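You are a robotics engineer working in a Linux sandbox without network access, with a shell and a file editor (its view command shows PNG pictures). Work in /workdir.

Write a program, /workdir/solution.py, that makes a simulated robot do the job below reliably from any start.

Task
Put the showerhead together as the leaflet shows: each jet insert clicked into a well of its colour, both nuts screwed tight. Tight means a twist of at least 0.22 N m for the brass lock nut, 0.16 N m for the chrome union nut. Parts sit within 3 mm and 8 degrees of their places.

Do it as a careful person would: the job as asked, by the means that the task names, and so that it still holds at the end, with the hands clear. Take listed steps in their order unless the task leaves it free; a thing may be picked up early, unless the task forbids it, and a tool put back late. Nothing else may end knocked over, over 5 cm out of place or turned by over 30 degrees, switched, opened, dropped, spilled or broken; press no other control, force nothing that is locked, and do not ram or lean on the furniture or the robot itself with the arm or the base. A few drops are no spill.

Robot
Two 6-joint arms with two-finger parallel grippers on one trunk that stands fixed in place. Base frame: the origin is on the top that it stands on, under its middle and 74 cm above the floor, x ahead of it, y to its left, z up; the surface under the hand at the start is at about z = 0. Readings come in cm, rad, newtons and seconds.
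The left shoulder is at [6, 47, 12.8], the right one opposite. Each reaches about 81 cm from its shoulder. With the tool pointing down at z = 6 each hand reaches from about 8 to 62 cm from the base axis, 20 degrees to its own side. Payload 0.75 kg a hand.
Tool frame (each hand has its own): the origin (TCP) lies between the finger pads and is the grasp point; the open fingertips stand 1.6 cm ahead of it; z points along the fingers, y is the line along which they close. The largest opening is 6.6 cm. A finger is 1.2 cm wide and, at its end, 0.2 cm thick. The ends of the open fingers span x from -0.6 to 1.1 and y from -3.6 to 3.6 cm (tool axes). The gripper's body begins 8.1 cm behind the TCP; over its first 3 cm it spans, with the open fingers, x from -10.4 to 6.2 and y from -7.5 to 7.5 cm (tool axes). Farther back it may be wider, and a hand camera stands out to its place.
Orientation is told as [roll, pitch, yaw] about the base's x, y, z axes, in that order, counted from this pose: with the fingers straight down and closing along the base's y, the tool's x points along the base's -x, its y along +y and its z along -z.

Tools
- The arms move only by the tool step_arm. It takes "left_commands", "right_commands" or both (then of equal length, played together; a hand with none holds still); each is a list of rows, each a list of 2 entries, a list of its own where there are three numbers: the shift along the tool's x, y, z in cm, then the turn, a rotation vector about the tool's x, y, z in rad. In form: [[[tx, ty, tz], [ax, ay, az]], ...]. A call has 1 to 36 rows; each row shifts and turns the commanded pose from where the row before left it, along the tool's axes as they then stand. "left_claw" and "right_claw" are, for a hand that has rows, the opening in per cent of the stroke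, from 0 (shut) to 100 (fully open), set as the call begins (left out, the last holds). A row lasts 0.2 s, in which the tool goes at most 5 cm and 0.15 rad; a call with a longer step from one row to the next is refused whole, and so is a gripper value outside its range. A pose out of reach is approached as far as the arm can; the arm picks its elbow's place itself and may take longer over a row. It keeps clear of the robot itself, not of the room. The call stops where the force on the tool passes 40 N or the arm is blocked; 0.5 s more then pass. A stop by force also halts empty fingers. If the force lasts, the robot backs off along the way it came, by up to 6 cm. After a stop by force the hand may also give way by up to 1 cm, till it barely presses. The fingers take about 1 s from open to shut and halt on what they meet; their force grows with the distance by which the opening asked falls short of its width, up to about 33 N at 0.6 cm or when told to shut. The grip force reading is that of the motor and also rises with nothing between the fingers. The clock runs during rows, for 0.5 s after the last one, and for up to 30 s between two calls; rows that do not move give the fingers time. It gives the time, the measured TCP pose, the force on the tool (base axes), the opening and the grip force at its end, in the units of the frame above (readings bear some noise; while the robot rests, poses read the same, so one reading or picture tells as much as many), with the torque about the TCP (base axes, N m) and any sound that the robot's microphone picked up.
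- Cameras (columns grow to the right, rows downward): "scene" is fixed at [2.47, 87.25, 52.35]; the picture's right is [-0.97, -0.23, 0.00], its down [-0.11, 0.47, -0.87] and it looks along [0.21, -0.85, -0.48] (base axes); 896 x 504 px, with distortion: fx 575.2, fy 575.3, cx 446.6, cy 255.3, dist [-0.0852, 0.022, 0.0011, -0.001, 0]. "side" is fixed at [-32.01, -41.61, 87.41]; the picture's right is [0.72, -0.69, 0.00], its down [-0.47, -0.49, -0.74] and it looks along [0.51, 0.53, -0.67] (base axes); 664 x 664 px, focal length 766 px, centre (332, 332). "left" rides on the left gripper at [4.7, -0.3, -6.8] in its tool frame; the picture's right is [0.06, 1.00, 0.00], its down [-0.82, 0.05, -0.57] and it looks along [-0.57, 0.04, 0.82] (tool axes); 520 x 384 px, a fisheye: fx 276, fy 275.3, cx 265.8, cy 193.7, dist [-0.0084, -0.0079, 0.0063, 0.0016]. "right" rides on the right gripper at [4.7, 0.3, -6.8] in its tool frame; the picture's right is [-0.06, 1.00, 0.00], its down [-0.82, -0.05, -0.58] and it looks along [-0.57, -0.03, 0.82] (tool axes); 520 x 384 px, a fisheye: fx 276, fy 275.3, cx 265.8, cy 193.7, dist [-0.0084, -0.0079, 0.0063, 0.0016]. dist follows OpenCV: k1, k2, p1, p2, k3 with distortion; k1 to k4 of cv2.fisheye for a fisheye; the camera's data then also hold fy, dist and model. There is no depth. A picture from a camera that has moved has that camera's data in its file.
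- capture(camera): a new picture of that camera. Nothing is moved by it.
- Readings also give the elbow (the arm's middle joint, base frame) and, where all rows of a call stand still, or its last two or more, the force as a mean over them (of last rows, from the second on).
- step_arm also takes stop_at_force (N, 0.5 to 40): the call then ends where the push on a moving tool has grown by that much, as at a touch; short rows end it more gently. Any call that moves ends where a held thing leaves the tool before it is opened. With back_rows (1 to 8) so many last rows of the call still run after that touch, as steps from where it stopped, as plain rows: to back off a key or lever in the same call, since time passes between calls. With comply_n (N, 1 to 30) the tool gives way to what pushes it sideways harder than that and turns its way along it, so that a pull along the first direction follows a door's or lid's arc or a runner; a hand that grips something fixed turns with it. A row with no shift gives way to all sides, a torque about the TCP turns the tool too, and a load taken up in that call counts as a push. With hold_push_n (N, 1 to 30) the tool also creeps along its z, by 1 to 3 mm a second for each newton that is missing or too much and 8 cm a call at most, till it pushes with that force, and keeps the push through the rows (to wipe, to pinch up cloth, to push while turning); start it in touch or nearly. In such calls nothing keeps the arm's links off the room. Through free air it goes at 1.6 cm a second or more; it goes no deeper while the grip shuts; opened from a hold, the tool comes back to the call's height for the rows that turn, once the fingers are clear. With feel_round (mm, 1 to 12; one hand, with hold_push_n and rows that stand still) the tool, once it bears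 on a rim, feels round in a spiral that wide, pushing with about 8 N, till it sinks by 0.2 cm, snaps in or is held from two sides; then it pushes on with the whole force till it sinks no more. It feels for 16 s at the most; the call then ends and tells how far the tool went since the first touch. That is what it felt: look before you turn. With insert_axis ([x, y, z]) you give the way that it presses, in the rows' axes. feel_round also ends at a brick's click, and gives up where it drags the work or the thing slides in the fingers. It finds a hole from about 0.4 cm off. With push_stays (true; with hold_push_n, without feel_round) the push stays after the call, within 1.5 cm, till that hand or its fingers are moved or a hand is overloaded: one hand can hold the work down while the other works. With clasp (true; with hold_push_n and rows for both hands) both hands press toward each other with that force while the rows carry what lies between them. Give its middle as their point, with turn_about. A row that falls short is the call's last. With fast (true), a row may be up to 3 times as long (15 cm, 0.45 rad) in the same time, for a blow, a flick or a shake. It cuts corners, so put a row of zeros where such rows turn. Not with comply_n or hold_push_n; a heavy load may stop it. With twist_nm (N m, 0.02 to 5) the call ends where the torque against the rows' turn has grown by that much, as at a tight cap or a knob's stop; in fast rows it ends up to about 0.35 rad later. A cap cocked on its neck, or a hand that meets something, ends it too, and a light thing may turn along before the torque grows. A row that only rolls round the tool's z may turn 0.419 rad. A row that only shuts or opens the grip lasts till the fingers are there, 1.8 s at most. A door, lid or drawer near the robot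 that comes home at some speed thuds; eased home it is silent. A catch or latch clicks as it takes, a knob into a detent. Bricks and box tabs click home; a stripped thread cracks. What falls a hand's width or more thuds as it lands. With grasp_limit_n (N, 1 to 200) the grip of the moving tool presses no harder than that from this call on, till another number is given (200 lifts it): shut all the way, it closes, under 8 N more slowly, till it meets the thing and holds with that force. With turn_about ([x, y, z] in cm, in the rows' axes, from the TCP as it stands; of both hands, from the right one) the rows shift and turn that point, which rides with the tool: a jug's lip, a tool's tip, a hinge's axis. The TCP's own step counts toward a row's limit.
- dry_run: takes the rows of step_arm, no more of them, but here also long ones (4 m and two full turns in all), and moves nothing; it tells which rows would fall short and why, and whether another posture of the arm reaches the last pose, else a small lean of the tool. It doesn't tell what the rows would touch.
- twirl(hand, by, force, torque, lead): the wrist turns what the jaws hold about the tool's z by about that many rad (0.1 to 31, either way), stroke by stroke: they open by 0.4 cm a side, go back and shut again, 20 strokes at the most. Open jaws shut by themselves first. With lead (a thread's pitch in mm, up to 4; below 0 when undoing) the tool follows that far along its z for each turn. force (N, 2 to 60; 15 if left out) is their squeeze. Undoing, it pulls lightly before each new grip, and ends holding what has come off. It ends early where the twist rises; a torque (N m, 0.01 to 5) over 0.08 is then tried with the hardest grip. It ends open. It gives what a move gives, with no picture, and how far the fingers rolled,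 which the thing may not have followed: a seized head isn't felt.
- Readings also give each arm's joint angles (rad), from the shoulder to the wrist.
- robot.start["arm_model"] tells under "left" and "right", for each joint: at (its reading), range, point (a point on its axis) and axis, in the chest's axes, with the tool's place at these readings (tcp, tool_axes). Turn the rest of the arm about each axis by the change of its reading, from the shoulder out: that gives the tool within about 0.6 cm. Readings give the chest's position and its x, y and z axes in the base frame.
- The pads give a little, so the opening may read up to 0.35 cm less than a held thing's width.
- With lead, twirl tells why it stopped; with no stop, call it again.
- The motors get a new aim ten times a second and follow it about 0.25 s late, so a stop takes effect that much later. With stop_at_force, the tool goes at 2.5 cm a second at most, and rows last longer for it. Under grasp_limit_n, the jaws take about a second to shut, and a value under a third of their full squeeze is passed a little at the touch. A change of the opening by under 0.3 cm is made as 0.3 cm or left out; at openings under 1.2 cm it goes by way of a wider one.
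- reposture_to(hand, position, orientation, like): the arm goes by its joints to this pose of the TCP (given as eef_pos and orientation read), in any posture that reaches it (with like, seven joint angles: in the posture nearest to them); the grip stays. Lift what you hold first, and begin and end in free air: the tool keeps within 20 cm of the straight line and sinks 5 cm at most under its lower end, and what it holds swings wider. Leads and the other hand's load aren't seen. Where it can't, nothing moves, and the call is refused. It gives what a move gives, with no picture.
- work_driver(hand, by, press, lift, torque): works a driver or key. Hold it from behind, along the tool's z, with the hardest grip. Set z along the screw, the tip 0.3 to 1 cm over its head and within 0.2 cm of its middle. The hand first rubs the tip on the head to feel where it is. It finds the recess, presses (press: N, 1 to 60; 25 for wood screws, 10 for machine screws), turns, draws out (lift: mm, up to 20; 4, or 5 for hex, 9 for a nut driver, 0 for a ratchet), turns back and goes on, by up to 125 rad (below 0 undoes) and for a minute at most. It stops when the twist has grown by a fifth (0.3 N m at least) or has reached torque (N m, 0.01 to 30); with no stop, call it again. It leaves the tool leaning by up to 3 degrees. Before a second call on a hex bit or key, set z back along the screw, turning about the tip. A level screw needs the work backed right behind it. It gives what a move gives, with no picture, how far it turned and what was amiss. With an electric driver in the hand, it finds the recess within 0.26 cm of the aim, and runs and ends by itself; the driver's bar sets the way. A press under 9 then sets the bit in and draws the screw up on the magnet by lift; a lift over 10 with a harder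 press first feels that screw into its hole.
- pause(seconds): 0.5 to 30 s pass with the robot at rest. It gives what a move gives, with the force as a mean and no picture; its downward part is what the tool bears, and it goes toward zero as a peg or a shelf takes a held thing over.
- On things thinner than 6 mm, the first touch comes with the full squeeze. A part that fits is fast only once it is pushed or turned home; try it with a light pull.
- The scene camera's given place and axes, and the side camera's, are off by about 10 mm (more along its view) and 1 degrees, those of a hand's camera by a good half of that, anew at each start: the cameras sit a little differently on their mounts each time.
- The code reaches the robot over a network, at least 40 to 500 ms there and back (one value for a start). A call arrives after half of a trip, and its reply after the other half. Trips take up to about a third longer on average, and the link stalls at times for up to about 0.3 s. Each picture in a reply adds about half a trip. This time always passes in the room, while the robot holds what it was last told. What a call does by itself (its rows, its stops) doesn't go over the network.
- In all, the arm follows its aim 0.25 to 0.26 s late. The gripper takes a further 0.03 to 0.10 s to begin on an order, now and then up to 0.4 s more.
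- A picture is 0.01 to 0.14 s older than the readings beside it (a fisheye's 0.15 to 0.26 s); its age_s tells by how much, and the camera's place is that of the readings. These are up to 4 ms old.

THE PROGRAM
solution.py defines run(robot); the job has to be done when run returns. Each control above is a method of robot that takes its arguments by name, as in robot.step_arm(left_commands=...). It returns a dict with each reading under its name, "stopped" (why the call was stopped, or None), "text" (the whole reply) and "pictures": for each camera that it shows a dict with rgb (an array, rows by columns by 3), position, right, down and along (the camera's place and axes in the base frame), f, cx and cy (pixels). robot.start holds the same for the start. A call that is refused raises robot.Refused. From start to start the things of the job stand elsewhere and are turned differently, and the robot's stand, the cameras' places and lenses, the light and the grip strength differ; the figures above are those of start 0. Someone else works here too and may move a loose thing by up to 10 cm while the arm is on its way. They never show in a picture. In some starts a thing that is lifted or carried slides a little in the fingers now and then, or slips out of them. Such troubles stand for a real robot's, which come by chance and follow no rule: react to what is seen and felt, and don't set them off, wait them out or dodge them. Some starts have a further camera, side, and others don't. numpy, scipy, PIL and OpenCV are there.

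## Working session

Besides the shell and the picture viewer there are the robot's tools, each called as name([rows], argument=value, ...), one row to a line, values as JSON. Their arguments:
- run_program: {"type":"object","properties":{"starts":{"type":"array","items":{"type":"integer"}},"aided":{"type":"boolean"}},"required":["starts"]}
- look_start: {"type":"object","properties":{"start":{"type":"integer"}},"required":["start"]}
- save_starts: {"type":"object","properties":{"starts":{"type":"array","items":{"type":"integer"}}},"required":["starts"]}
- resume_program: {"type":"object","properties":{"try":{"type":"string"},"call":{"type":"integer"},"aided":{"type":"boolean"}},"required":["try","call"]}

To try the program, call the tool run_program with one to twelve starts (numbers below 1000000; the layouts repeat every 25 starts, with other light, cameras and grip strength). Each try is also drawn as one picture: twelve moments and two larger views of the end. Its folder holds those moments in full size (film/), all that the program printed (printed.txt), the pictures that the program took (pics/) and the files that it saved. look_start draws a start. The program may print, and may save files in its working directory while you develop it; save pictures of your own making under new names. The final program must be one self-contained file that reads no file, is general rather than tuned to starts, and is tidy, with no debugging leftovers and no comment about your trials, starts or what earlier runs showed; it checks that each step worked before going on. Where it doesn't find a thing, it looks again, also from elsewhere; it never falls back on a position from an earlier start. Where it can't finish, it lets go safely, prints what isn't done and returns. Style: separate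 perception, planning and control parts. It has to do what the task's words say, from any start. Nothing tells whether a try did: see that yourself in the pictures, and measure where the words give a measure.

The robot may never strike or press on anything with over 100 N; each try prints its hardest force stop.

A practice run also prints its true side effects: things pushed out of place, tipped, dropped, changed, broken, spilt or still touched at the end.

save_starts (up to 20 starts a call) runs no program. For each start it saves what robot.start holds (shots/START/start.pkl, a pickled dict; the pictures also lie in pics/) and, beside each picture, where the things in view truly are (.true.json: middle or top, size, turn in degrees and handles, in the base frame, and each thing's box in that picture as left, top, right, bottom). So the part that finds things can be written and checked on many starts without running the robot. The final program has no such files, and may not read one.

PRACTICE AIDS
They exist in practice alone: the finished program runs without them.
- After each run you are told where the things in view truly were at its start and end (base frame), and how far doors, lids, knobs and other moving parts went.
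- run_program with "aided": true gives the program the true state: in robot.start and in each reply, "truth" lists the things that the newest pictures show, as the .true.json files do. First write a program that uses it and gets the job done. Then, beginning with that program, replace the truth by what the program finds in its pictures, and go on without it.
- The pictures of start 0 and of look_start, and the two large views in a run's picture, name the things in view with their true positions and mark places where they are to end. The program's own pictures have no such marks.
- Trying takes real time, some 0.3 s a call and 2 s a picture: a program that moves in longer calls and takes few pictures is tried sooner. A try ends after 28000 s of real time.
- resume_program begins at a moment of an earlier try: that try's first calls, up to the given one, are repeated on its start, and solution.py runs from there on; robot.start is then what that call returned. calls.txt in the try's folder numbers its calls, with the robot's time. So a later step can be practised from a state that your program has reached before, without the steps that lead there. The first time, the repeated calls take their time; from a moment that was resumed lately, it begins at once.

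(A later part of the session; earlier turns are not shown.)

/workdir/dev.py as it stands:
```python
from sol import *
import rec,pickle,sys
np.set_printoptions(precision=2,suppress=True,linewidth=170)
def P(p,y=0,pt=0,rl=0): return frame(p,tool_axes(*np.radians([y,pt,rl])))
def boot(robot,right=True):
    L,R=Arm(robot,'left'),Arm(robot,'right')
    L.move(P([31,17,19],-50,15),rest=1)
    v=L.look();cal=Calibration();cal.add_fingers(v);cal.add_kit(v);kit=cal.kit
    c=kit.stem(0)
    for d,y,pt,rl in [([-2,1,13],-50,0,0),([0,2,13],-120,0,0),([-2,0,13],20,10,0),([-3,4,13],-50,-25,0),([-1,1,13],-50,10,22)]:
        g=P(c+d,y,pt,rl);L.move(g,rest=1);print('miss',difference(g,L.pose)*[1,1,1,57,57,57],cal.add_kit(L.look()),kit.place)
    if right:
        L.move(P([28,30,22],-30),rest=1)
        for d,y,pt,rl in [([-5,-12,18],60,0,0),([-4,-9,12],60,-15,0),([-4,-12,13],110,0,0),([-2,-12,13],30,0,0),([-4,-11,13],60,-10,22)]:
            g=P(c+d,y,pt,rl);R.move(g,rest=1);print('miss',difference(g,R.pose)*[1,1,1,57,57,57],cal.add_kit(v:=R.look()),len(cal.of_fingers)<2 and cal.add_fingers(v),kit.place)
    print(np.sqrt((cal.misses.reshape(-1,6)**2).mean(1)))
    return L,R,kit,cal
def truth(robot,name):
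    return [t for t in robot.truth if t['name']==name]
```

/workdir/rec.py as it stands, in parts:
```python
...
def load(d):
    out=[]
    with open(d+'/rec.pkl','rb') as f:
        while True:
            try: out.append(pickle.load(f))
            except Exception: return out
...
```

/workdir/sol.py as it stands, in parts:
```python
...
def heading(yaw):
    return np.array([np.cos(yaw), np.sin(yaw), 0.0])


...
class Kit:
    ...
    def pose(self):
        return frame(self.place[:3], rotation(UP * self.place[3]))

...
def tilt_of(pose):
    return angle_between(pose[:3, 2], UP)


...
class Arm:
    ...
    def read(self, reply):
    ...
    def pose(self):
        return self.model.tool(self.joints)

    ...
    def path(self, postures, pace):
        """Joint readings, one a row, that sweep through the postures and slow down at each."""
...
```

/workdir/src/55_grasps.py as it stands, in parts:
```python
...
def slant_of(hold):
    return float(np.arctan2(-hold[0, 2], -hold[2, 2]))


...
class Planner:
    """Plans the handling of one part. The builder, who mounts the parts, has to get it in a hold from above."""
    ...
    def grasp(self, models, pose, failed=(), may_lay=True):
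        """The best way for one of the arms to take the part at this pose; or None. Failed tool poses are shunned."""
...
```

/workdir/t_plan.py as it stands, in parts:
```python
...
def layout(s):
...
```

```bash
cd /workdir; cat src/50_space.py src/55_grasps.py src/60_arm.py
```

```text
# =============================================================================
# Planning: free space, routes and viewpoints
# =============================================================================

def box_points(xs, ys, zs):
    """Points on the faces of a box."""
    grid = np.stack(np.meshgrid(*(np.linspace(*span, int(np.ptp(span) / 1.6) + 2) for span in (xs, ys, zs))), -1)
    grid = grid.reshape(-1, 3)
    return grid[((grid == grid.min(0)) | (grid == grid.max(0))).any(1)]


HAND_BODY = np.vstack([box_points(*box) for box in HAND_BOXES])


@functools.lru_cache(maxsize=32)
def hand_points(opening):
    """Points on the fingers and on the hand's body, in the tool's frame."""
    points = [HAND_BODY]
    for cuts in finger_corners(opening):
        cuts = np.concatenate([cuts, (cuts[:, :2] + cuts[:, 2:]) / 2], axis=1)
        for low, high in zip(cuts, cuts[1:]):
            points.append(np.linspace(low, high, int((low[0, 2] - high[0, 2]) / 0.6) + 1, endpoint=False).reshape(-1, 3))
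    return np.vstack(points)


class Space:
    """What a hand has to keep clear of. Things count as pillars on the table: x, y, radius and top."""

    def __init__(self, world, without=None):
        self.kit = world.kit
        self.pillars = world.pillars([part for part in world.loose if part is not without])

    def gap(self, points):
        """The least distance from these points to anything but the ground."""
        middle = points.mean(0)
        near = np.hypot(*(self.pillars[:, :2] - middle[:2]).T) < self.pillars[:, 2] + 20.0
        x, y, radius, top = self.pillars[near & (self.pillars[:, 3] > points[:, 2].min() - 3.0)].T
        low = points[points[:, 2] < top.max(initial=0.0) + 3.0]
        gap = np.maximum(np.hypot(low[:, :1] - x, low[:, 1:2] - y) - radius, low[:, 2:] - top).min(initial=3.0)
        if self.kit is None:
            return gap
        ahead, aside, height = apply(inverse(self.kit.pose), points).T
        to_leaflet = (LEAFLET_FOOT + LEAFLET_LEAN * height - ahead).min()
        to_unknown = np.maximum(WORK_AREA[1, 1] - np.abs(aside), height - CLUTTER_HEIGHT).min()
        return min(gap, to_leaflet, max(to_unknown, 0.25))

    def headroom(self, points):
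        """The least height of these points over the ground."""
        return (points[:, 2] - (0.0 if self.kit is None else self.kit.ground(points, 0.2))).min()


def within_reach(model, pose):
    """Joint readings for the pose, moved towards the shoulder as far as it takes to reach it; or None."""
    inward = heading(bearing(model.shoulder - pose[:3, 3]))
    return first(model.readings_for(shifted(pose, distance * inward)) for distance in range(25))


def raised(model, joints, height):
    """Joint readings that lead from these up to a height: straight up as far as the arm can, then inwards."""
    pose = model.tool(joints)
    rises = np.arange(height - pose[2, 3], 0.3, -0.7)
    ladder = [joints, first(model.readings_for(shifted(pose, rise * UP), joints) for rise in rises)]
    if len(rises) and model.readings_for(shifted(pose, rises[0] * UP), joints) is None:
        ladder.append(within_reach(model, shifted(pose, rises[0] * UP)))
    return [rung for rung in ladder if rung is not None]


def sweep(model, start, goal):
    """Joint readings after start up to goal, along a way that swings round the shoulder and turns as the joints would."""
    a, b = (model.tool(joints)[:3, 3] - model.shoulder for joints in (start, goal))
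    count = int(max(np.linalg.norm(b - a) / 2.0, np.abs(goal - start).max() / 0.15)) + 1
    way = []
    for share in np.arange(1, count) / count:
        joints = start + share * (goal - start)
        radius = (1 - share) * np.hypot(*a[:2]) + share * np.hypot(*b[:2])
        direction = heading((1 - share) * bearing(a) + share * bearing(b))
        position = model.shoulder + radius * direction + UP * (a[2] + share * (b[2] - a[2]))
        way.append(first([model.readings_for(frame(position, model.tool(joints)[:3, :3]), joints), joints]))
    return way + [goal]


def route(model, space, start, goal, points):
    """The lowest clear way between two postures for these points of hand and load, as joint readings; or None."""
    best, best_gap = None, 0.1
    level = max(model.tool(start)[2, 3], model.tool(goal)[2, 3])
    for rise in (0.0, 1.5, 3.0, 5.0, 7.0, 10.0, 14.0):
        out, back = raised(model, start, level + rise), raised(model, goal, level + rise)[::-1]
        across = out[min(1, len(out) - 1):] + back[:max(1, len(back) - 1)]
        gap = np.inf
        for leg in zip(across, across[1:]):
            for joints in sweep(model, *leg):
                placed = apply(model.tool(joints), points)
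                gap = min(gap, space.gap(placed), space.headroom(placed))
        if gap > best_gap + 0.1:
            best, best_gap = out[1:] + back, gap
        if best_gap > 1.4:
            break
    return best


def viewpoint(model, target, distance, turn=0.0, pitch=10.0, roll=0.0):
    """Joint readings at which the camera shows the target clear of the fingers; or None. The angles are in degrees."""
    axes = tool_axes(bearing(target - model.shoulder) + np.radians(turn), np.radians(pitch), np.radians(roll))
    sight = model.given_seat[:3, 3] + distance * np.array([-0.34, 0.0, 0.94])
    return within_reach(model, frame(target - axes @ sight, axes))


def parking_place(model):
    """Straight ahead of the shoulder and high up, out of the other arm's way."""
    return within_reach(model, frame(model.shoulder * [1, 1, 0] + [24.0, 0.0, 21.0], tool_axes(0.0)))
# =============================================================================
# Planning: how to take a part, and where to put it down for a better hold
# =============================================================================

# Width between the fingers; height of the fingertips over the foot in a hold from above, and of the pads in a
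# slanted one (None where there is none); the most that the fingers may squeeze, in N.
Grip = namedtuple("Grip", "width tips side force")
GRIPS = {**{shape: Grip(2.4, 0.85, 1.05, 200) for shape in INSERTS.values()},
         DISC: Grip(3.4, 0.85, None, 200), SHELL: Grip(4.05, 3.85, None, 200), WASHER: Grip(3.3, -0.05, None, 8),
         LOCK_NUT: Grip(3.75, 0.55, 0.7, 200), STRAINER: Grip(1.3, 0.62, 0.8, 8), SWIVEL: Grip(1.6, 2.6, 1.3, 200),
         UNION_NUT: Grip(3.75, 1.2, 1.7, 200)}
MOST_TILT = np.radians(46)

# A hold is the part's pose in the tool's frame.
Grasp = namedtuple("Grasp", "cost model tool hold opening hover")
Placing = namedtuple("Placing", "cost tool rest")


def hold_for(shape, slant):
    """The hold in which the part leans by slant, in the plane of the fingers, when these point straight down."""
    grip, axes = GRIPS[shape], FINGERS_DOWN @ rotation([0.0, slant, 0.0])
    if abs(slant) < 0.01:
        return frame([0.25, 0.0, FINGERTIP[2] + grip.tips], axes)
    return frame(FINGERTIP - 0.45 * UP - grip.side * axes[:, 2], axes)


def slant_of(hold):
    return float(np.arctan2(-hold[0, 2], -hold[2, 2]))


def tool_for(hold, pose, near):
    """The tool pose that has a part in this hold at this pose, turned as nearly like near as can be."""
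    axes = turn_onto(near @ hold[:3, 2], pose[:3, 2]) @ near
    return frame(pose[:3, 3] - axes @ hold[:3, 3], axes)


def backed_off(tool, distance):
    return shifted(tool, -distance * tool[:3, 2])


def wrapped(angle):
    return (angle + np.pi) % (2 * np.pi) - np.pi


def strain(model, space, tools, opening):
    """What speaks against an open hand passing through these poses: tight gaps and a twisted wrist; or infinity."""
    postures = [model.readings_for(tools[0])]
    postures.append(None if postures[0] is None else model.readings_for(tools[-1], postures[0]))
    if postures[1] is None or space.headroom(apply(tools[0], hand_points(opening))) < 0.12:
        return np.inf
    gap = min(space.headroom(apply(tools[0], HAND_BODY)), *(space.gap(apply(tool, hand_points(opening))) for tool in tools))
    return np.inf if gap < 0.2 else 8 * max(0.0, 1 - gap) ** 2 + 0.1 * abs(postures[0][5])


def cheapest(choices, work_out):
    """The cheapest result of work_out(*choice), where each choice begins with a bound under its result's cost."""
    best = None
    for choice in sorted(choices, key=lambda choice: choice[0]):
        if best is not None and choice[0] > best.cost - 0.1:
            break
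        result = work_out(*choice)
        if result is not None and result.cost < (np.inf if best is None else best.cost):
            best = result
    return best


class Planner:
    """Plans the handling of one part. The builder, who mounts the parts, has to get it in a hold from above."""

    def __init__(self, world, builder, part):
        self.space, self.builder, self.shape = Space(world, part), builder, part.shape
        self.spots = self.free_spots(part.pose[:3, 3])
        self.placing_costs = {}

    def free_spots(self, near):
        """Level spots with room round them that the builder reaches, and the cost of each."""
        kit, radius = self.space.kit, self.shape.radius
        local = np.stack(np.meshgrid(*(np.arange(*span, 1.5) for span in WORK_AREA), [0.0]), -1).reshape(-1, 3)
        spots = apply(kit.pose, local)
        spots[:, 2] = kit.ground(spots)
        x, y, size, _ = self.space.pillars.T
        room = (np.hypot(spots[:, :1] - x, spots[:, 1:2] - y) - size).min(1) - radius
        room = np.minimum(room, np.minimum(local[:, :2] - WORK_AREA[:, 0], WORK_AREA[:, 1] - local[:, :2]).min(1) - radius)
        edge, reach = kit.off_board(spots), np.hypot(*(spots - self.builder.shoulder)[:, :2].T)
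        level = (edge > radius + 1.5) | (edge < -2.0 - 0.45 * radius)
        costs = (0.02 * np.linalg.norm(spots - near, axis=1) + 0.15 * np.maximum(0, reach - 48)
                 + 0.25 * np.maximum(0, 5.0 - room) + 0.2 * np.maximum(0, 19 - np.hypot(*spots[:, :2].T)))
        good = level & (room > 1.0) & (reach > 24) & (reach < 55)
        return spots[good], costs[good]

    def grasp(self, models, pose, failed=(), may_lay=True):
        """The best way for one of the arms to take the part at this pose; or None. Failed tool poses are shunned."""
        axis, choices = pose[:3, 2], []
        slants = [0.0] if GRIPS[self.shape].side is None else np.radians(np.arange(-175, 181, 5))
        for model in models:
            outward = bearing(pose[:3, 3] - model.shoulder)
            if flat_distance(pose[:3, 3], model.shoulder) > WRIST_REACH + 2.0:
                continue
            for yaw in (bearing(axis) if tilt_of(pose) > 4 else outward) + np.radians(np.arange(0, 360, 15)):
                lean, sideways = np.arctan2(axis @ heading(yaw), axis[2]), np.arcsin(axis @ heading(yaw + np.pi / 2))
                for slant in slants:
                    tilt = np.hypot(wrapped(lean - slant), sideways)
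                    if tilt < MOST_TILT and (slant == 0 or (abs(slant) > 0.2 and abs(sideways) < 0.1)):
                        direct = slant == 0 and model is self.builder
                        cost = 1.2 * (tilt / MOST_TILT) ** 2 + sideways ** 2 + 2.0 * (not direct)
                        choices.append((cost + 0.1 * abs(wrapped(yaw - outward)), cost, model, yaw, lean, slant))

        def work_out(_, cost, model, yaw, lean, slant):
            if slant != 0 or model is not self.builder:
                cost += self.placing_cost(model, slant, may_lay)
            if cost == np.inf:
                return None
            opening = (GRIPS[self.shape].width if slant == 0 else 2 * self.shape.radius) + 1.6
            for shallower in (0.0, 0.1, 0.2, 0.35):
                hold = shifted(hold_for(self.shape, slant), shallower * UP)
                tool = tool_for(hold, pose, tool_axes(yaw, lean - slant))
                if self.space.headroom(apply(tool, hand_points(opening))) > 0.15:
                    break
            hover = FINGERTIP[2] + 1.3 - min(0.6, apply(hold, self.shape.surface)[:, 2].min())
            cost += shallower + strain(model, self.space, [backed_off(tool, hover * k / 2) for k in range(3)], opening)
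            cost += sum(2.0 for other in failed if np.linalg.norm(difference(tool, other) / ([3.0] * 3 + [0.6] * 3)) < 1)
            return Grasp(cost, model, tool, hold, opening, hover)

        return cheapest(choices, work_out)

    def placing_cost(self, model, slant, may_lay):
        if (model, slant, may_lay) not in self.placing_costs:
            placing = self.placing(model, hold_for(self.shape, slant), may_lay)
            self.placing_costs[model, slant, may_lay] = np.inf if placing is None else placing.cost
        return self.placing_costs[model, slant, may_lay]

    def placing(self, model, hold, may_lay=True):
        """The best way to let go of the held part so that it stands, or else lies ready to be stood up; or None.

        A part that is let go leaning by well under its tipping angle falls onto its foot.
        """
        slant = slant_of(hold)
        tipping = np.arctan2(self.shape.foot_radius, self.shape.height / 2)
        placing = self.placing_at_rest(model, hold, 0.0, 0.58 * tipping)
        lying = [np.copysign(np.radians(tilt), slant) for tilt in self.shape.tilts if 60 < tilt < 150]
        if placing is None and may_lay and lying:
            return self.placing_at_rest(model, hold, lying[0], np.radians(15))
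        return placing

    def placing_at_rest(self, model, hold, rest, give):
        turn, (spots, costs) = rest - slant_of(hold), self.spots
        misses = {np.clip(0.8 * turn, -share * give, share * give) * (abs(turn) > 0.15) for share in (0.5, 1.0)}
        within = np.hypot(*(spots - model.shoulder)[:, :2].T) < 55
        choices = []
        for index in spread_out(spots[within], costs[within], 10):
            spot, cost = spots[within][index], costs[within][index] + (3.0 if rest else 0.0)
            for yaw in np.radians(np.arange(-150, 151, 30)):
                choices += [(cost + 1.2 * ((turn - miss) / MOST_TILT) ** 2 + 0.5 * (miss / give) ** 2 + 0.1 * abs(yaw),
                             spot, bearing(spot - model.shoulder) + yaw, turn - miss)
                            for miss in misses if abs(turn - miss) < MOST_TILT]

        def work_out(cost, spot, yaw, pitch):
            tool = frame(axes=tool_axes(yaw, pitch))
            tool = shifted(tool, spot - self.shape.middle(tool @ hold) * [1, 1, 0] - self.shape.lowest(tool @ hold) * UP)
            at_rest = frame(axes=rotation(UP * yaw) @ rotation([0.0, rest, 0.0]))
            at_rest = shifted(at_rest, spot - self.shape.middle(at_rest) * [1, 1, 0] - self.shape.lowest(at_rest) * UP)
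            opening = min(2 * self.shape.radius, GRIPS[self.shape].width + 0.8) + 1.6
            cost += strain(model, self.space, [tool, shifted(tool, 3.0 * UP)], opening)
            if cost < np.inf and rest:
                across = abs(np.sin(yaw - bearing(spot - self.builder.shoulder))) > 0.8
                onward = self.grasp([self.builder], at_rest, may_lay=False) if across else None
                cost += np.inf if onward is None else onward.cost - 3.5
            return Placing(cost, tool, at_rest)

        return cheapest(choices, work_out)


def spread_out(spots, costs, count):
    """The indices of the cheapest spots that lie well apart."""
    chosen = []
    for index in np.argsort(costs):
        if len(chosen) < count and all(flat_distance(spots[index], spots[other]) > 4.0 for other in chosen):
            chosen.append(index)
    return chosen
# =============================================================================
# Control: one arm
# =============================================================================

class Arm:
    """Moves a tool to true poses, making up for the joints' friction.

    Friction acts like play: a joint only follows once its command leads by a few mrad. The arm
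    keeps track of how much of that play is taken up, and leads the command accordingly.
    """

    PLAY = np.array([0.003, 0.011, 0.0075, 0.003, 0.0033, 0.002])
    STIFFNESS = np.array([100.0, 530.0, 170.0, 40.0, 90.0, 30.0])
    MOST_LEAD = 0.12
    ROW_SHIFT, ROW_TURN, ROWS = 3.6, 0.115, 36

    def __init__(self, robot, side):
        self.robot, self.side = robot, side
        self.model = ArmModel(robot.start, side)
        self.bias = np.zeros(6)
        self.read(robot.start)
        self.aim = self.joints.copy()

    def read(self, reply):
        self.reply = reply
        axes = Rotation.from_euler("xyz", reply[self.side + "_orientation"]).as_matrix() @ FINGERS_DOWN
        joints = np.array(reply[self.side + "_joint angles"])[self.model.used]
        exact = self.model.joints_at(frame(reply[self.side + "_eef_pos"], axes), joints)
        self.joints = joints if exact is None else exact
        self.opening = reply[self.side + "_gripper_width"]
        self.force = np.array(reply.get(self.side + "_mean force", reply[self.side + "_contact_force"]))

    @property
    def pose(self):
        return self.model.tool(self.joints)

    def look(self):
        picture = self.robot.capture(camera=self.side)["pictures"][self.side]
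        return View(picture, self.model, self.joints, self.opening)

    def step(self, rows, opening=None, **options):
        if opening is not None:
            options[self.side + "_claw"] = float(np.clip(100 * opening / FULL_OPENING, 0, 100))
        self.read(self.robot.step_arm(**{self.side + "_commands": rows}, **options))
        return self.reply

    def rows_through(self, aims):
        """Rows that take the command through these joint aims."""
        rows, previous = [], self.model.chain(self.aim)[0]
        for aim in aims:
            pose = self.model.chain(aim)[0]
            move = inverse(previous) @ pose
            shift, turn = move[:3, 3], rotation_vector(move[:3, :3])
            parts = int(max(np.linalg.norm(shift) / 4.9, np.linalg.norm(turn) / 0.148)) + 1
            for k in range(parts):
                rows.append([(rotation(-turn * k / parts) @ shift / parts).tolist(), (turn / parts).tolist()])
            previous = pose
        return rows

    def command(self, aims, opening=None, rest=0, **options):
        """Takes the command through joint aims; tells whether the arm went along to the end."""
        rows = self.rows_through(aims) + [STILL] * rest
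        for part in np.array_split(np.arange(len(rows)), -(-len(rows) // self.ROWS)):
            reply = self.step([rows[i] for i in part], opening, **options)
            if reply["stopped"] or "out of reach" in reply["text"]:
                self.start_afresh()
                return False
            opening = None
        self.aim = aims[-1]
        if np.abs(self.aim - self.joints).max() > self.MOST_LEAD:
            self.start_afresh()
            return False
        return True

    def start_afresh(self):
        """After the robot has set the command by itself, takes it to lie where the tool is."""
        self.aim = self.joints.copy()

    def follow(self, path, opening=None, rest=0, **options):
        """Goes through joint readings, one a row; tells whether it got to the end unstopped."""
        direction, previous, turning_point, aims = np.zeros(6), self.joints, self.joints, [self.aim]
        for joints in path:
            moves = np.abs(joints - previous) > 0.0006
            turning_point = np.where(moves & (np.sign(joints - previous) != direction), previous, turning_point)
            direction = np.where(moves, np.sign(joints - previous), direction)
            previous = np.where(moves, joints, previous)
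            aims.append(np.where(direction != 0, joints + self.bias + self.PLAY * direction, self.aim))
        aims[0] = (aims[0] + aims[1]) / 2
        if not self.command(aims, opening, rest, **options):
            return False
        if np.linalg.norm(self.force) < 4.5:
            lead = self.aim - self.joints
            trust = np.clip((self.joints - turning_point) * direction / 0.015, 0.0, 1.0) * np.where(
                np.abs(self.joints - turning_point) < 0.04, 0.5, 1.0)
            self.bias = np.clip(self.bias + trust * (lead - self.PLAY * direction - self.bias),
                                lead - 1.15 * self.PLAY, lead + 1.15 * self.PLAY)
        return True

    def push(self, force):
        """Leads the command so that the tool's push on what it touches comes nearer to straight down with this force."""
        jacobian = self.model.jacobian(self.joints, apply(self.pose, FINGERTIP))[:3] / 100
        step = jacobian.T @ (self.force - force * UP) / self.STIFFNESS * [0, 1, 1, 0, 1, 0]
        return self.command([self.aim + share * step for share in (0.3, 0.6, 0.85, 1.0)], rest=3)

    def path(self, postures, pace):
        """Joint readings, one a row, that sweep through the postures and slow down at each."""
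        path, joints = [], self.joints
        for posture in postures:
            if posture is not postures[-1] and np.abs(posture - joints).max() < 0.01:
                continue
            knots, joints = np.array([joints] + sweep(self.model, joints, posture)), posture
            poses = [self.model.tool(knot) for knot in knots]
            steps = np.array([difference(*pair) for pair in zip(poses[1:], poses)])
            rows = np.maximum(np.linalg.norm(steps[:, :3], axis=1) / self.ROW_SHIFT,
                              np.linalg.norm(steps[:, 3:], axis=1) / self.ROW_TURN) / pace
            lengths = np.r_[0.0, np.cumsum(rows + 1e-6)]
            speeds = np.r_[np.ones(int(lengths[-1]) + 1), 0.4, 0.1]
            marks = np.cumsum(speeds) / speeds.sum() * lengths[-1]
            path += list(np.array([np.interp(marks, lengths, column) for column in knots.T]).T)
        return path

    def travel(self, postures, pace=1.0, **options):
        return self.follow(self.path(postures, pace), **options)

    def move(self, pose, pace=1.0, **options):
        """Goes straight to a tool pose nearby; tells whether it got there unstopped."""
        posture = self.model.readings_for(pose, self.joints, slack=True)
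        return posture is not None and self.travel([posture], pace, **options)

    def settle(self, goal, point=FINGERTIP, tolerance=(0.06, 0.15)):
        """Brings a point of the tool to goal, to within a level and an upright tolerance; gives what is missing."""
        for attempt in range(8):
            here = apply(self.pose, point)
            miss = goal - here
            if attempt == 7 or (np.hypot(*miss[:2]) < tolerance[0] and abs(miss[2]) < tolerance[1]):
                return miss
            outward = heading(bearing(here - self.model.shoulder))
            axes = np.array([cross(UP, outward), UP, outward])
            errors, jacobian = axes @ miss, axes @ self.model.jacobian(self.joints, here)[:3]
            wanted = np.abs(errors) > [0.55 * tolerance[0], 0.8 * tolerance[1], 0.55 * tolerance[0]]
            wanted[2] |= wanted[1]
            joints = np.array([0, 1, 4 if abs(errors[2]) < 0.3 else 2])[wanted]
            step = np.zeros(6)
            step[joints] = np.linalg.solve(jacobian[wanted][:, joints], errors[wanted])
            self.follow([self.joints + share * step for share in (0.4, 0.75, 1.0)])


STILL = [[0.0, 0.0, 0.0], [0.0, 0.0, 0.0]]
```

```bash
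cd /workdir; cat t_plan.py; cat rec.py; cat build.py; cat ex2.py; cat solution.py
```

```text
from dev import *
import json,glob,time
ALL={a.name:a for a in PARTS_LIST}
def layout(s):
    T={}
    for f in sorted(glob.glob(f'shots/{s}/pics/*.true.json')):
        for t in json.load(open(f))['things']: T[(t['name'],tuple(t['centre']))]=t
    st=pickle.load(open(f'shots/{s}/start.pkl','rb'));M=[ArmModel(st,h) for h in('left','right')]
    w=World([m.shoulder for m in M]);w.kit=Kit([29.2 if s==0 else 34.2,10,0,0],['green','orange']*3)
    for t in T.values():
        if t['name'] not in ALL: continue
        sh=ALL[t['name']];c=np.array(t['centre'],float);l=c[:2]-w.kit.place[:2]-BOARD_MIDDLE;k=np.argmax(np.abs(l)-BOARD_HALF)
        h=bearing(np.eye(2)[k]*np.sign(l[k]));R=rotation(UP*h)@rotation([0,np.radians(t['tilt']),0])
        w.loose.append(Part(sh,frame(c-R[:,2]*sh.height/2,R)))
    return w,M
if __name__=='__main__':
  POSES=[]
  for s in map(int,sys.argv[1:]) if sys.argv[1:] else range(25):
    w,M=layout(s);o=[];t0=time.time()
    for sh in PARTS_LIST:
        gs=[(Planner(w,M[0],p).grasp(M,p.pose),p) for p in w.found(sh)];gs=[g for g in gs if g[0]] 
        if not gs: o.append('NONE '+sh.name);continue
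        g,p=min(gs,key=lambda g:g[0].cost);txt=sh.name.split()[-1][:3]+f"({p.pose[0,3]:.0f},{p.pose[1,3]:.0f},t{tilt_of(p.pose):.0f})";show=tilt_of(p.pose)>3 or sh is SHELL and s<2
        for k in range(4):
            pl=Planner(w,M[0],p);g=pl.grasp(M,p.pose)
            if g is None: txt+=' NONE';show=True;break
            sl=np.degrees(slant_of(g.hold));txt+=f" {'LR'[M.index(g.model)]}s{sl:.0f}a{angle_between(g.tool[:3,2],-UP):.0f}c{g.cost:.1f}";w.forget(p);POSES.append((s,M.index(g.model),g.tool,g.opening))
            direct=g.model is M[0] and abs(sl)<1
            show|=g.cost>(1 if direct else 3.6) or abs(sl)>1
            if direct: break
            q=pl.placing(g.model,g.hold);p=Part(sh,q.rest);w.loose.append(p);txt+=f">({q.rest[0,3]:.0f},{q.rest[1,3]:.0f},t{tilt_of(q.rest):.0f}b{angle_between(q.tool[:3,2],-UP):.0f})";POSES.append((s,M.index(g.model),q.tool,g.opening))
        if show: o.append(txt)
    print(s,round(time.time()-t0,1),' | '.join(o))
  pickle.dump(POSES,open('/tmp/poses.pkl','wb'))
"""dev: records every call and reply; Replay feeds them back offline."""
import pickle,time,sys,traceback,cv2,numpy as np
def pack(r):
    r=dict(r)
    if r.get('pictures'):
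        r['pictures']={k:{**p,'rgb':cv2.imencode('.png',np.ascontiguousarray(p['rgb']),[cv2.IMWRITE_PNG_COMPRESSION,1])[1]} for k,p in r['pictures'].items()}
    return r
def unpack(r):
    r=dict(r)
    if r.get('pictures'): r['pictures']={k:{**p,'rgb':cv2.imdecode(p['rgb'],1)} for k,p in r['pictures'].items()}
    return r
class Rec:
    def __init__(s,robot):
        s._r=robot;s.start=robot.start;s.Refused=robot.Refused;s._f=open('rec.pkl','wb');s.n=0;s.last=robot.start;s.truth=robot.start.get('truth')
        pickle.dump(('start',{},pack(robot.start)),s._f)
    def __getattr__(s,name):
        def call(**kw):
            try: r=getattr(s._r,name)(**kw)
            except s.Refused as e:
                pickle.dump((name,kw,{'refused':str(e)}),s._f);s._f.flush();raise
            s.n+=1;s.last=r;s.truth=r.get('truth',s.truth)
            pickle.dump((name,kw,pack(r)),s._f);s._f.flush();return r
        return call
def load(d):
    out=[]
    with open(d+'/rec.pkl','rb') as f:
        while True:
            try: out.append(pickle.load(f))
            except Exception: return out
class End(BaseException): pass
class Replay:
    class Refused(Exception): pass
    def __init__(s,d,stop=None): s.L=load(d);s.start=unpack(s.L[0][2]);s.n=0;s.stop=stop;s.truth=s.start.get('truth')
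    def __getattr__(s,name):
        def call(**kw):
            s.n+=1
            if s.n>=len(s.L) or (s.stop and s.n>s.stop): raise End('end')
            n,k,r=s.L[s.n]
            if n!=name: raise End(f'diverged at {s.n}: {n} recorded, {name} asked')
            if 'refused' in r: raise s.Refused(r['refused'])
            s.last=r;s.truth=r.get('truth',s.truth);return unpack(r)
        return call
def wrap(fn):
    def run(robot):
        so=sys.stdout;sys.stdout=open('out.txt','w',buffering=1);t=time.time();c=time.process_time()
        try: fn(Rec(robot))
        except Exception: traceback.print_exc(file=sys.stdout);print(traceback.format_exc()[-300:],file=so)
        print('real',round(time.time()-t),'cpu',round(time.process_time()-c));sys.stdout.close();sys.stdout=so
    return run
import glob,sys
s='\n\n'.join(open(f).read().rstrip('\n')+'\n' for f in sorted(glob.glob('/workdir/src/*.py')))
open('/workdir/sol.py','w').write(s)
if 'final' in sys.argv: open('/workdir/solution.py','w').write(s)
print(len(s.splitlines()),'lines')
from dev import *
from t_prof import draw
from mont import mont
IMS=[]
def snap(v,sh,pose,tag):
    try: im=draw(v,sh,pose)
    except Exception: im=cv2.resize(v.rgb[...,::-1].astype(np.uint8),(300,300))
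    cv2.putText(im,tag,(3,14),0,.5,(0,255,255));IMS.append(im);cv2.imwrite(f'im{len(IMS):02d}.png',im)
def say(a,tag):
    r=a.reply;extra=[l for l in r['text'].split('\n') if not l.startswith(('left_','right_','chest','time_s','left joints','right joints'))]
    print(f'  [{a.robot.n}] {tag}: tip',apply(a.pose,FINGERTIP),'F',a.force,'T',r[a.side+'_torque'],'open',a.opening,'grip',r[a.side+'_finger_force'],r['stopped'],extra)
def tr(a,sh,near):
    T=[t for t in a.robot.truth if t['name']==sh.name]
    if not T: return None
    t=min(T,key=lambda t:np.linalg.norm(np.array(t['centre'])-near));return t['centre'],t['tilt'],t['yaw']
def yawfor(a,p): return bearing(p-a.model.shoulder)
def over(p,yaw,point): 
    R=tool_axes(yaw);return frame(p-R@point,R)
def cruise(a,goal,z=13,**k):
    h=a.pose;ps=[]
    if h[2,3]<z-.5 and a.model.readings_for(shifted(h,(z-h[2,3])*UP)) is not None: ps.append(shifted(h,(z-h[2,3])*UP))
    if goal[2,3]<z-.5: ps.append(shifted(goal,(z-goal[2,3])*UP))
    a.move(*ps,goal,rest=1,**k)
def pick(a,sh,foot,gz,w,force,x=.25,yaw=None):
    foot=np.array(foot,float);yaw=yawfor(a,foot) if yaw is None else yaw;pt=np.array([x,0,1.6])
    cruise(a,over(foot+(sh.height+1.5)*UP,yaw,pt),opening=min(w+1.6,6.6));v=a.look()
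    f=max((align([v],sh.outline,frame(foot+[dx,dy,0]),(10,7,4,3,2),lambda q:np.r_[q[:2,2]/.01,(q[2,3]-foot[2])/.15]) for dx in(-.4,0,.4) for dy in(-.4,0,.4)),key=lambda f:f.share)
    print(sh.name,'seen',sh.middle(f.pose),round(f.share,2),tr(a,sh,foot));foot=f.pose[:3,3]
    for h,p in((.7,.4),(.3,.07),(0,.07)): a.move(over(foot+(gz+h)*UP,yaw,pt),pace=p);print('   step',apply(a.pose,pt)-foot-(gz+h)*UP)
    n=a.robot.n;print('  settle',a.settle(foot+gz*UP,pt,(.1,.15)),a.robot.n-n)
    held=inverse(a.pose)@f.pose
    a.step([STILL]*7,0,grasp_limit_n=force);say(a,'shut')
    a.move(shifted(a.pose,4*UP),pace=.4,rest=1)
    return inhand(a,sh,held)
def inhand(a,sh,held):
    v=a.look();h0=held
    def db(q):
        l=inverse(v.tool)@q;m=sh.middle(l)-sh.middle(h0)
        return np.r_[m[0]/.2,sh.middle(l)[1]/.05,m[2]/.2,l[1,2]/.02,(l[0,2]-h0[0,2])/.15]
    f=align([v],sh.outline,v.tool@held,(8,5,3,2,2),db);new=inverse(v.tool)@f.pose
    print('  in hand',held[:3,3],np.degrees(held[:2,2]),'->',new[:3,3],np.degrees(new[:2,2]),round(f.share,2),sh.middle(f.pose),tr(a,sh,f.pose[:3,3]));snap(v,sh,f.pose,'held')
    return new
def goal_for(held,foot,yaw):
    R=tool_axes(yaw);R=turn_onto(R@held[:3,2],UP)@R;return frame(foot-R@held[:3,3],R)
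def bring(a,sh,held,foot,yaw=None,z=15):
    yaw=yawfor(a,foot) if yaw is None else yaw
    cruise(a,goal_for(held,foot+1.3*UP,yaw),z);held=inhand(a,sh,held);a.yaw=yaw
    for h in(.8,.5,.2): a.move(goal_for(held,foot+h*UP,yaw),pace=.07);print('   step',(a.pose@held)[:3,3]-foot-h*UP)
    n=a.robot.n;print('  settle',a.settle(foot+.2*UP,held[:3,3],(.09,.2)),a.robot.n-n)
    return held
def down(a,held,foot,zs,lim=4.5,pace=.07):
    for z in zs:
        a.move(goal_for(held,np.r_[foot[:2],z],a.yaw),pace=pace,rest=2);print('   down',z,(a.pose@held)[:3,3]-[*foot[:2],0],a.force,heard(a))
        if a.force[2]>lim: break
def heard(a): return [l for l in a.reply['text'].split('\n') if not l.startswith(('left_','right_','chest','time_s','left joints','right joints'))] or ''
def press(a,held,fs):
    for f in fs: a.push(f);print('   push',f,(a.pose@held)[:3,3],a.force,heard(a))
def leave(a,sh,held,w,up=4):
    p=a.pose@held;a.step([STILL]*4,min(w+1.,6.6));a.move(shifted(a.pose,up*UP),pace=.4,rest=1);v=a.look()
    f=align([v],sh.outline,p,(8,5,3,2),lambda q:q[:2,2]/.1);print('  left at',f.pose[:3,3],round(angle_between(f.pose[:3,2],UP),1),round(f.share,2),tr(a,sh,p[:3,3]));snap(v,sh,f.pose,'left');return f.pose
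def foot_of(robot,sh,k=0):
    T=[t for t in robot.start['truth'] if t['name']==sh.name];t=min(T,key=lambda t:np.linalg.norm(np.array(t['centre'][:2])-k));return np.r_[t['centre'][:2],t['foot_top_z'][0]]
def save(*o): pickle.dump(o,open('state.pkl','wb'))

def resume(robot,d):
    from t_cal import calibrated
    import os;cwd=os.getcwd();os.chdir('/workdir');cal,out=calibrated(d,11);st=rec.load('runs/'+d)[0][2];os.chdir(cwd)
    robot.start={**st,**robot.start,'truth':st['truth']};L,R=Arm(robot,'left'),Arm(robot,'right');L.model=out[0][1].model;R.model=out[8][1].model
    return L,R,cal.kit,cal
def stem(a,kit):
    v=a.look()
    o=lambda v,p:seen_part(v,p,level_outline([(.53*circle(28)+STEM_TOP*UP,circle(28),'dark')]))
    f=align([v],o,kit.pose,(8,5,3,2),lambda q:np.r_[(q[2,3]-kit.place[2])/.02,q[:2,2]/.001]);print('  stem',f.pose[:3,3],f.share,tr(a,type('x',(),{'name':'face plate'}),kit.stem()));kit.place[:2]=f.pose[:2,3]
def twirl(a,**k):
    a.read(a.robot.twirl(hand=a.side,**k));a.aim=a.joints+a.bias;say(a,f'twirl {k}');print('   roll',a.joints[5])
import sys; sys.path.insert(0,'/workdir')
from dev import *
CAL=[(25,0,15,0),(19,-70,0,0),(19,70,10,0),(19,0,-25,0),(19,0,10,22)]
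CALR=[(25,0,15,0),(19,-45,0,0),(19,45,0,0),(19,0,-25,0),(19,0,0,22)]
def main(robot):
    L,R=Arm(robot,'left'),Arm(robot,'right');cal=Calibration()
    def go(a,g):
        sp=Space(cal.kit,[],[L.model.shoulder,R.model.shoulder]);r=route(a.model,sp,a.joints,g,hand_points(6.6))
        ok=a.travel(r,rest=1);g=a.model.tool(g);print(a.side,g[:3,3],len(r),ok,difference(g,a.pose)[:3],a.reply['time_s'])
    go(R,parking_place(R.model))
    c=np.array([32,10,2.])
    for a,views,spots in ((L,CAL,[(-20,14),(-8,18),(6,26),(-4,38),(-14,34),(-22,24)]),(R,CALR,[(-20,-8),(-6,-14),(6,-22),(-8,-29),(-20,-22)])):
        for k,w in enumerate(views):
            go(a,viewpoint(a.model,c,*w));v=a.look()
            if k==0: print('fingers',cal.add_fingers(v))
            print('kit',cal.add_kit(v),cal.kit.place);c=cal.kit.stem(2)
        for x,y in spots:
            go(a,viewpoint(a.model,apply(cal.kit.pose,(x,y,1)),26));a.look()
        go(a,parking_place(a.model))
    print(np.sqrt((cal.misses.reshape(-1,6)**2).mean(1)))
run=rec.wrap(main)
```

```bash
cd /workdir; cat dev.py; cat t_prof.py | head -40; cat t_data.py; cat mont.py; python3 -c "
import json
print(json.dumps(json.load(open('shots/5/pics/000_scene.true.json')),indent=0)[:1500])" ; ls shots/5/pics
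```

```text
from sol import *
import rec,pickle,sys
np.set_printoptions(precision=2,suppress=True,linewidth=170)
def P(p,y=0,pt=0,rl=0): return frame(p,tool_axes(*np.radians([y,pt,rl])))
def boot(robot,right=True):
    L,R=Arm(robot,'left'),Arm(robot,'right')
    L.move(P([31,17,19],-50,15),rest=1)
    v=L.look();cal=Calibration();cal.add_fingers(v);cal.add_kit(v);kit=cal.kit
    c=kit.stem(0)
    for d,y,pt,rl in [([-2,1,13],-50,0,0),([0,2,13],-120,0,0),([-2,0,13],20,10,0),([-3,4,13],-50,-25,0),([-1,1,13],-50,10,22)]:
        g=P(c+d,y,pt,rl);L.move(g,rest=1);print('miss',difference(g,L.pose)*[1,1,1,57,57,57],cal.add_kit(L.look()),kit.place)
    if right:
        L.move(P([28,30,22],-30),rest=1)
        for d,y,pt,rl in [([-5,-12,18],60,0,0),([-4,-9,12],60,-15,0),([-4,-12,13],110,0,0),([-2,-12,13],30,0,0),([-4,-11,13],60,-10,22)]:
            g=P(c+d,y,pt,rl);R.move(g,rest=1);print('miss',difference(g,R.pose)*[1,1,1,57,57,57],cal.add_kit(v:=R.look()),len(cal.of_fingers)<2 and cal.add_fingers(v),kit.place)
    print(np.sqrt((cal.misses.reshape(-1,6)**2).mean(1)))
    return L,R,kit,cal
def truth(robot,name):
    return [t for t in robot.truth if t['name']==name]
from dev import *
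from mont import mont
from prof import PR
from types import SimpleNamespace as NS

def tpose(t,H):
    return None
def draw(v,sh,pose,sc=3,size=None):
    o=sh.outline(v,pose);px=v.project(o.points);c=(px.min(0)+px.max(0))/2;n=size or int(np.ptp(px,axis=0).max()+24);sc=300/n
    im=cv2.resize(cv2.getRectSubPix((255*(v.rgb[...,::-1]/255)**.75).astype(np.uint8),(n,n),tuple(map(float,c))),(300,300),interpolation=cv2.INTER_CUBIC)
    for p,k in zip(px,o.contrasts): cv2.circle(im,tuple(np.rint(((p-c+n/2)*sc-.5)*4).astype(int)),4,(0,0,255) if k.any() else (255,0,255),-1,cv2.LINE_AA,2)
    return im
if __name__=='__main__':
  ims=[];D=pickle.load(open('/tmp/D.pkl','rb'))
  for key in sys.argv[1].split(','):
    key=[k for k in PR if key in k][0];d0,fn=PR[key];names=list(d0);x=np.array([d0[n] for n in names],float)
    mk=lambda x,p:Shape(key,fn(NS(**dict(zip(names,x))),p))
    G=[]
    for s,(cal,out) in D.items():
        g={}
        for tag,v,T in out:
            if key in tag:
                t=min([t for t in T if t['name']==tag],key=lambda t:np.linalg.norm(t['centre']-v.tool[:3,3]));g.setdefault((tag,round(t['centre'][1]/5)),(t,[]))[1].append(v)
        for (tag,_),(t,vs) in g.items():
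            if 'shell' in key: vs=vs+[v for tg,v,T in out if tg=='cal' and v.model is vs[0].model][:0]
            p=tag.split()[0];sh=mk(x,p);best=None;vs2=vs
            c=np.array(t['centre'],float)
            for yaw in (np.radians(np.arange(0,360,20)) if t['tilt']>5 else [0]):
              for dx,dy in ([(0,0)] if t['tilt']>5 else [(a,b) for a in(-.4,0,.4) for b in(-.4,0,.4)]):
                R=rotation(UP*yaw)@rotation([0,np.radians(t['tilt']),0]);pose=frame(c+[dx,dy,0]-R[:,2]*sh.height/2,R)
                db=(lambda q:q[:2,2]/.003) if t['tilt']<5 else None
                f=align(vs,sh.outline,pose,(10,7,5,3),db)
                if best is None or f.share>best.share: best=f
            G.append([p,vs,best.pose,db,t])
    for reach in (4,3,3,2,2):
        A=[];b=[]
        H=np.diag([1/.15**2]*len(x));rhs=H@(np.array([d0[n] for n in names])-x)
        for g in G:
            p,vs,pose,db,t=g[:5];sh=mk(x,p);f=align(vs,sh.outline,pose,(reach,),db);g[2]=pose=f.pose;rows=[]
            for v in vs:
from dev import *
from t_cal import views_of
import os
def dataset(s):
    f=f'/tmp/ds_{s}.pkl'
    if os.path.exists(f): return pickle.load(open(f,'rb'))
    cal=Calibration();out=[];n={};T={}
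    for tag,v,t in views_of(s):
        out.append(v)
        for e in t or []: T[(e['name'],round(e['centre'][0]),round(e['centre'][1]))]=e
        if tag not in('','cal'): continue
        n[v.model]=n.get(v.model,0)+1
        if n[v.model]==1: cal.add_fingers(v)
        if n[v.model]<=(5 if s.startswith('015') else 6): cal.add_kit(v)
    for v in out: v.relocate()
    d=(cal.kit,out,list(T.values()));pickle.dump(d,open(f,'wb'));return d
SETS=['015_start%d'%s for s in(26,28,37,46,29,43,47)]
if __name__=='__main__':
    from mont import mont
    ims=[]
    for s,ks in (('015_start26',(7,9)),('015_start37',(8,20)),('015_start46',(10,18)),('015_start47',(8,)),('015_start43',(7,10))):
        kit,V,T=dataset(s);print(s,kit.place,len(V))
        ims+=[V[k].rgb[...,::-1].astype(np.uint8) for k in ks]
    mont(ims,'v/a.png',3,.9)
import sys,cv2,numpy as np
def mont(files,out,cols=3,scale=1.0,crop=None):
    ims=[]
    for f in files:
        im=cv2.imread(f) if isinstance(f,str) else f
        if crop: im=im[crop[1]:crop[3],crop[0]:crop[2]]
        im=cv2.resize(im,None,fx=scale,fy=scale,interpolation=cv2.INTER_CUBIC if scale>1 else cv2.INTER_AREA)
        if isinstance(f,str): cv2.putText(im,f.split('/')[-1][:-4],(3,14),0,0.5,(0,255,255),1)
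        ims.append(im)
    H=max(i.shape[0] for i in ims);W=max(i.shape[1] for i in ims)
    ims=[cv2.copyMakeBorder(i,0,H-i.shape[0],0,W-i.shape[1],0) for i in ims]
    while len(ims)%cols: ims.append(np.zeros_like(ims[0]))
    cv2.imwrite(out,np.vstack([np.hstack(ims[i:i+cols]) for i in range(0,len(ims),cols)]))
if __name__=='__main__':
    a=sys.argv[1:]; crop=None
    if a[3].startswith('c'): crop=[int(x) for x in a.pop(3)[1:].split(',')]
    mont(a[3:],a[0],int(a[1]),float(a[2]),crop)
{
"time_s": 0.0,
"things": [
{
"name": "spreader disc",
"centre": [
37.9,
36.8,
1.8
],
"size": [
12.0,
12.0,
1.8
],
"yaw": 120.0,
"tilt": 0,
"foot_top_z": [
0.9,
2.7
],
"box": [
304,
261,
362,
284
]
},
{
"name": "back shell",
"centre": [
39.2,
-11.5,
3.3
],
"size": [
14.0,
14.0,
4.7
],
"yaw": -90.0,
"tilt": 0,
"foot_top_z": [
0.9,
5.6
],
"box": [
461,
318,
525,
372
]
},
{
"name": "rubber washer",
"centre": [
41.5,
22.5,
2.1
],
"size": [
3.3,
3.3,
0.5
],
"yaw": -90.0,
"tilt": 0,
"foot_top_z": [
1.8,
2.3
],
"box": [
379,
278,
391,
286
]
},
{
"name": "red strainer",
"centre": [
22.0,
28.6,
1.6
],
"size": [
2.3,
2.3,
1.4
],
"yaw": -79.0,
"tilt": 0,
"foot_top_z": [
0.9,
2.3
],
"box": [
278,
296,
291,
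307
]
},
{
"name": "brass swivel",
"centre": [
30.0,
20.0,
3.1
],
"size": [
2.4,
2.4,
4.4
],
"yaw": -149.0,
"tilt": 0,
"foot_top_z": [
0.9,
5.3
],
"box": [
339,
284,
352,
309
]
},
{
"name": "orange jet insert",
"centre": [
15.6,
-0.7,
1.0
],
"size": [
2.4,
2.4,
1.9
],
"yaw": 148.0,
"tilt": 0,
"foot_top_z": [
0.0,
1.9
],
"box": [
334,
365,
351,
384
]
},
{
"name": "green jet insert",
"centre": [
27.7,
-0.7,
1.9
],
"size": [
2.4,
2.4,
1.9
],
"yaw": -78.0,
"tilt": 0,
"foot_top_z": [
0.9,
2.8
],
"box": [
399,
336,
414,
353
]
},
{
"name": "orange jet insert",
"centre": [
25.6,
-12.7,
1.9
],
"size": [
2.4,
2.4,
1.9
],
"yaw": -6.0,
"tilt": 0,
"foot_top_z": [
0.9,
2.8
],
"box": [
439,
368,
455,
386
]
},
{
"name": "green jet insert",
"centre": [
22.9,
-18.7,
1.9
],
"size": [
2.4,
2.4,
1.9
],
"y
000_left.json
000_left.png
000_left.true.json
000_right.json
000_right.png
000_right.true.json
000_scene.json
000_scene.png
000_scene.true.json
000_side.json
000_side.png
000_side.true.json
```

View /workdir/start0/pics/000_side.png

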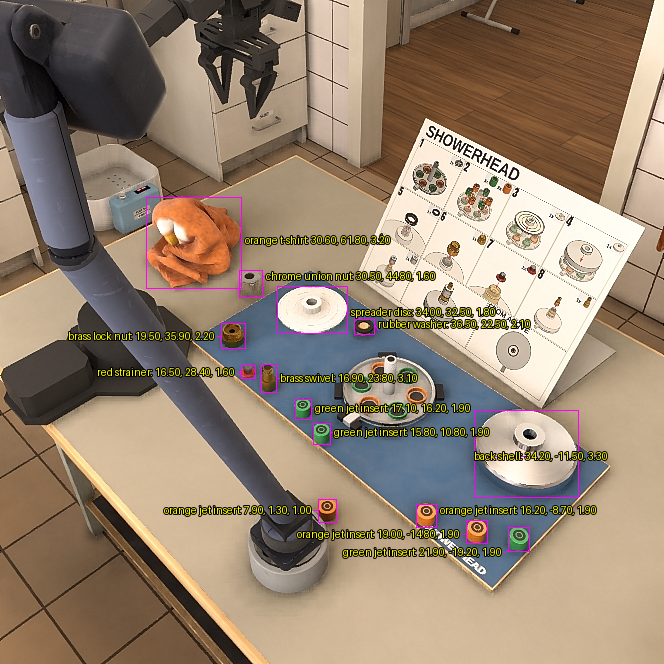

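```bash
cd /workdir; python3 - <<'EOF'
import re
s=open('src/55_grasps.py').read()
s=s.replace("np.arcsin(axis @ heading(yaw + np.pi / 2))","np.arcsin(0.9999 * axis @ heading(yaw + np.pi / 2))")
open('src/55_grasps.py','w').write(s)
EOF
python3 build.py; cat > /tmp/pp.py <<'EOF'
import sys;sys.path.insert(0,'/workdir')
from t_plan import *
import cProfile,pstats
w,M=layout(int(sys.argv[1]))
for p in w.loose:
    t=time.time();pl=Planner(w,M[0],p);t1=time.time();g=pl.grasp(M,p.pose)
    print(p.shape.name,p.pose[:3,3],round(tilt_of(p.pose)),round(t1-t,2),round(time.time()-t1,2),g and (round(g.cost,2),M.index(g.model),round(np.degrees(slant_of(g.hold)))),flush=True)
EOF
timeout 100 python3 /tmp/pp.py 0; timeout 100 python3 /tmp/pp.py 5
```

```text
1459 lines
spreader disc [34.  32.5  0.9] 0 0.01 0.01 (np.float64(0.0), 0, 0)
back shell [ 34.2  -11.5    0.95] 0 0.0 0.0 None
rubber washer [36.5  22.5   1.83] 0 0.0 0.0 (np.float64(0.0), 0, 0)
red strainer [16.5  28.4   0.91] 0 0.0 0.01 (np.float64(0.0), 0, 0)
brass swivel [16.9 23.8  0.9] 0 0.0 0.01 (np.float64(0.0), 0, 0)
orange jet insert [7.9  1.3  0.05] 0 0.0 1.49 (np.float64(2.8), 0, -20)
green jet insert [17.1  16.2   0.95] 0 0.0 0.01 (np.float64(0.0), 0, 0)
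orange jet insert [16.2  -8.7   0.95] 0 0.0 0.01 (np.float64(0.0), 0, 0)
green jet insert [ 21.9  -19.2    0.95] 0 0.0 0.42 (np.float64(2.58), 1, 0)
orange jet insert [ 19.   -14.8    0.95] 0 0.0 0.34 (np.float64(2.48), 1, 0)
green jet insert [15.8  10.8   0.95] 0 0.0 0.01 (np.float64(0.0), 0, 0)
brass lock nut [19.5 35.9  0.9] 0 0.01 0.01 (np.float64(0.0), 0, 0)
chrome union nut [30.5 44.8  0. ] 0 0.0 0.03 (np.float64(0.08), 0, 0)
spreader disc [37.9 36.8  0.9] 0 0.01 0.01 (np.float64(0.0), 0, 0)
back shell [ 39.2  -11.5    0.95] 0 0.0 0.0 None
rubber washer [41.5  22.5   1.83] 0 0.0 0.0 (np.float64(0.0), 0, 0)
red strainer [22.   28.6   0.91] 0 0.0 0.01 (np.float64(0.0), 0, 0)
brass swivel [30.  20.   0.9] 0 0.01 0.01 (np.float64(0.0), 0, 0)
orange jet insert [15.6  -0.7   0.05] 0 0.0 0.01 (np.float64(0.0), 0, 0)
green jet insert [27.7  -0.7   0.95] 0 0.0 0.01 (np.float64(0.0), 0, 0)
orange jet insert [ 25.6  -12.7    0.95] 0 0.0 0.36 (np.float64(2.51), 1, 0)
green jet insert [ 22.9  -18.7    0.95] 0 0.0 0.47 (np.float64(2.63), 1, 0)
orange jet insert [29.   -7.3   0.95] 0 0.0 0.54 (np.float64(2.53), 1, 0)
green jet insert [ 27.9  -20.6    0.95] 0 0.0 0.5 (np.float64(2.68), 1, 0)
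brass lock nut [12.4 23.1  0. ] 0 0.0 0.01 (np.float64(0.0), 0, 0)
chrome union nut [22.5 48.4  0. ] 0 0.0 0.07 (np.float64(1.51), 0, 0)
```

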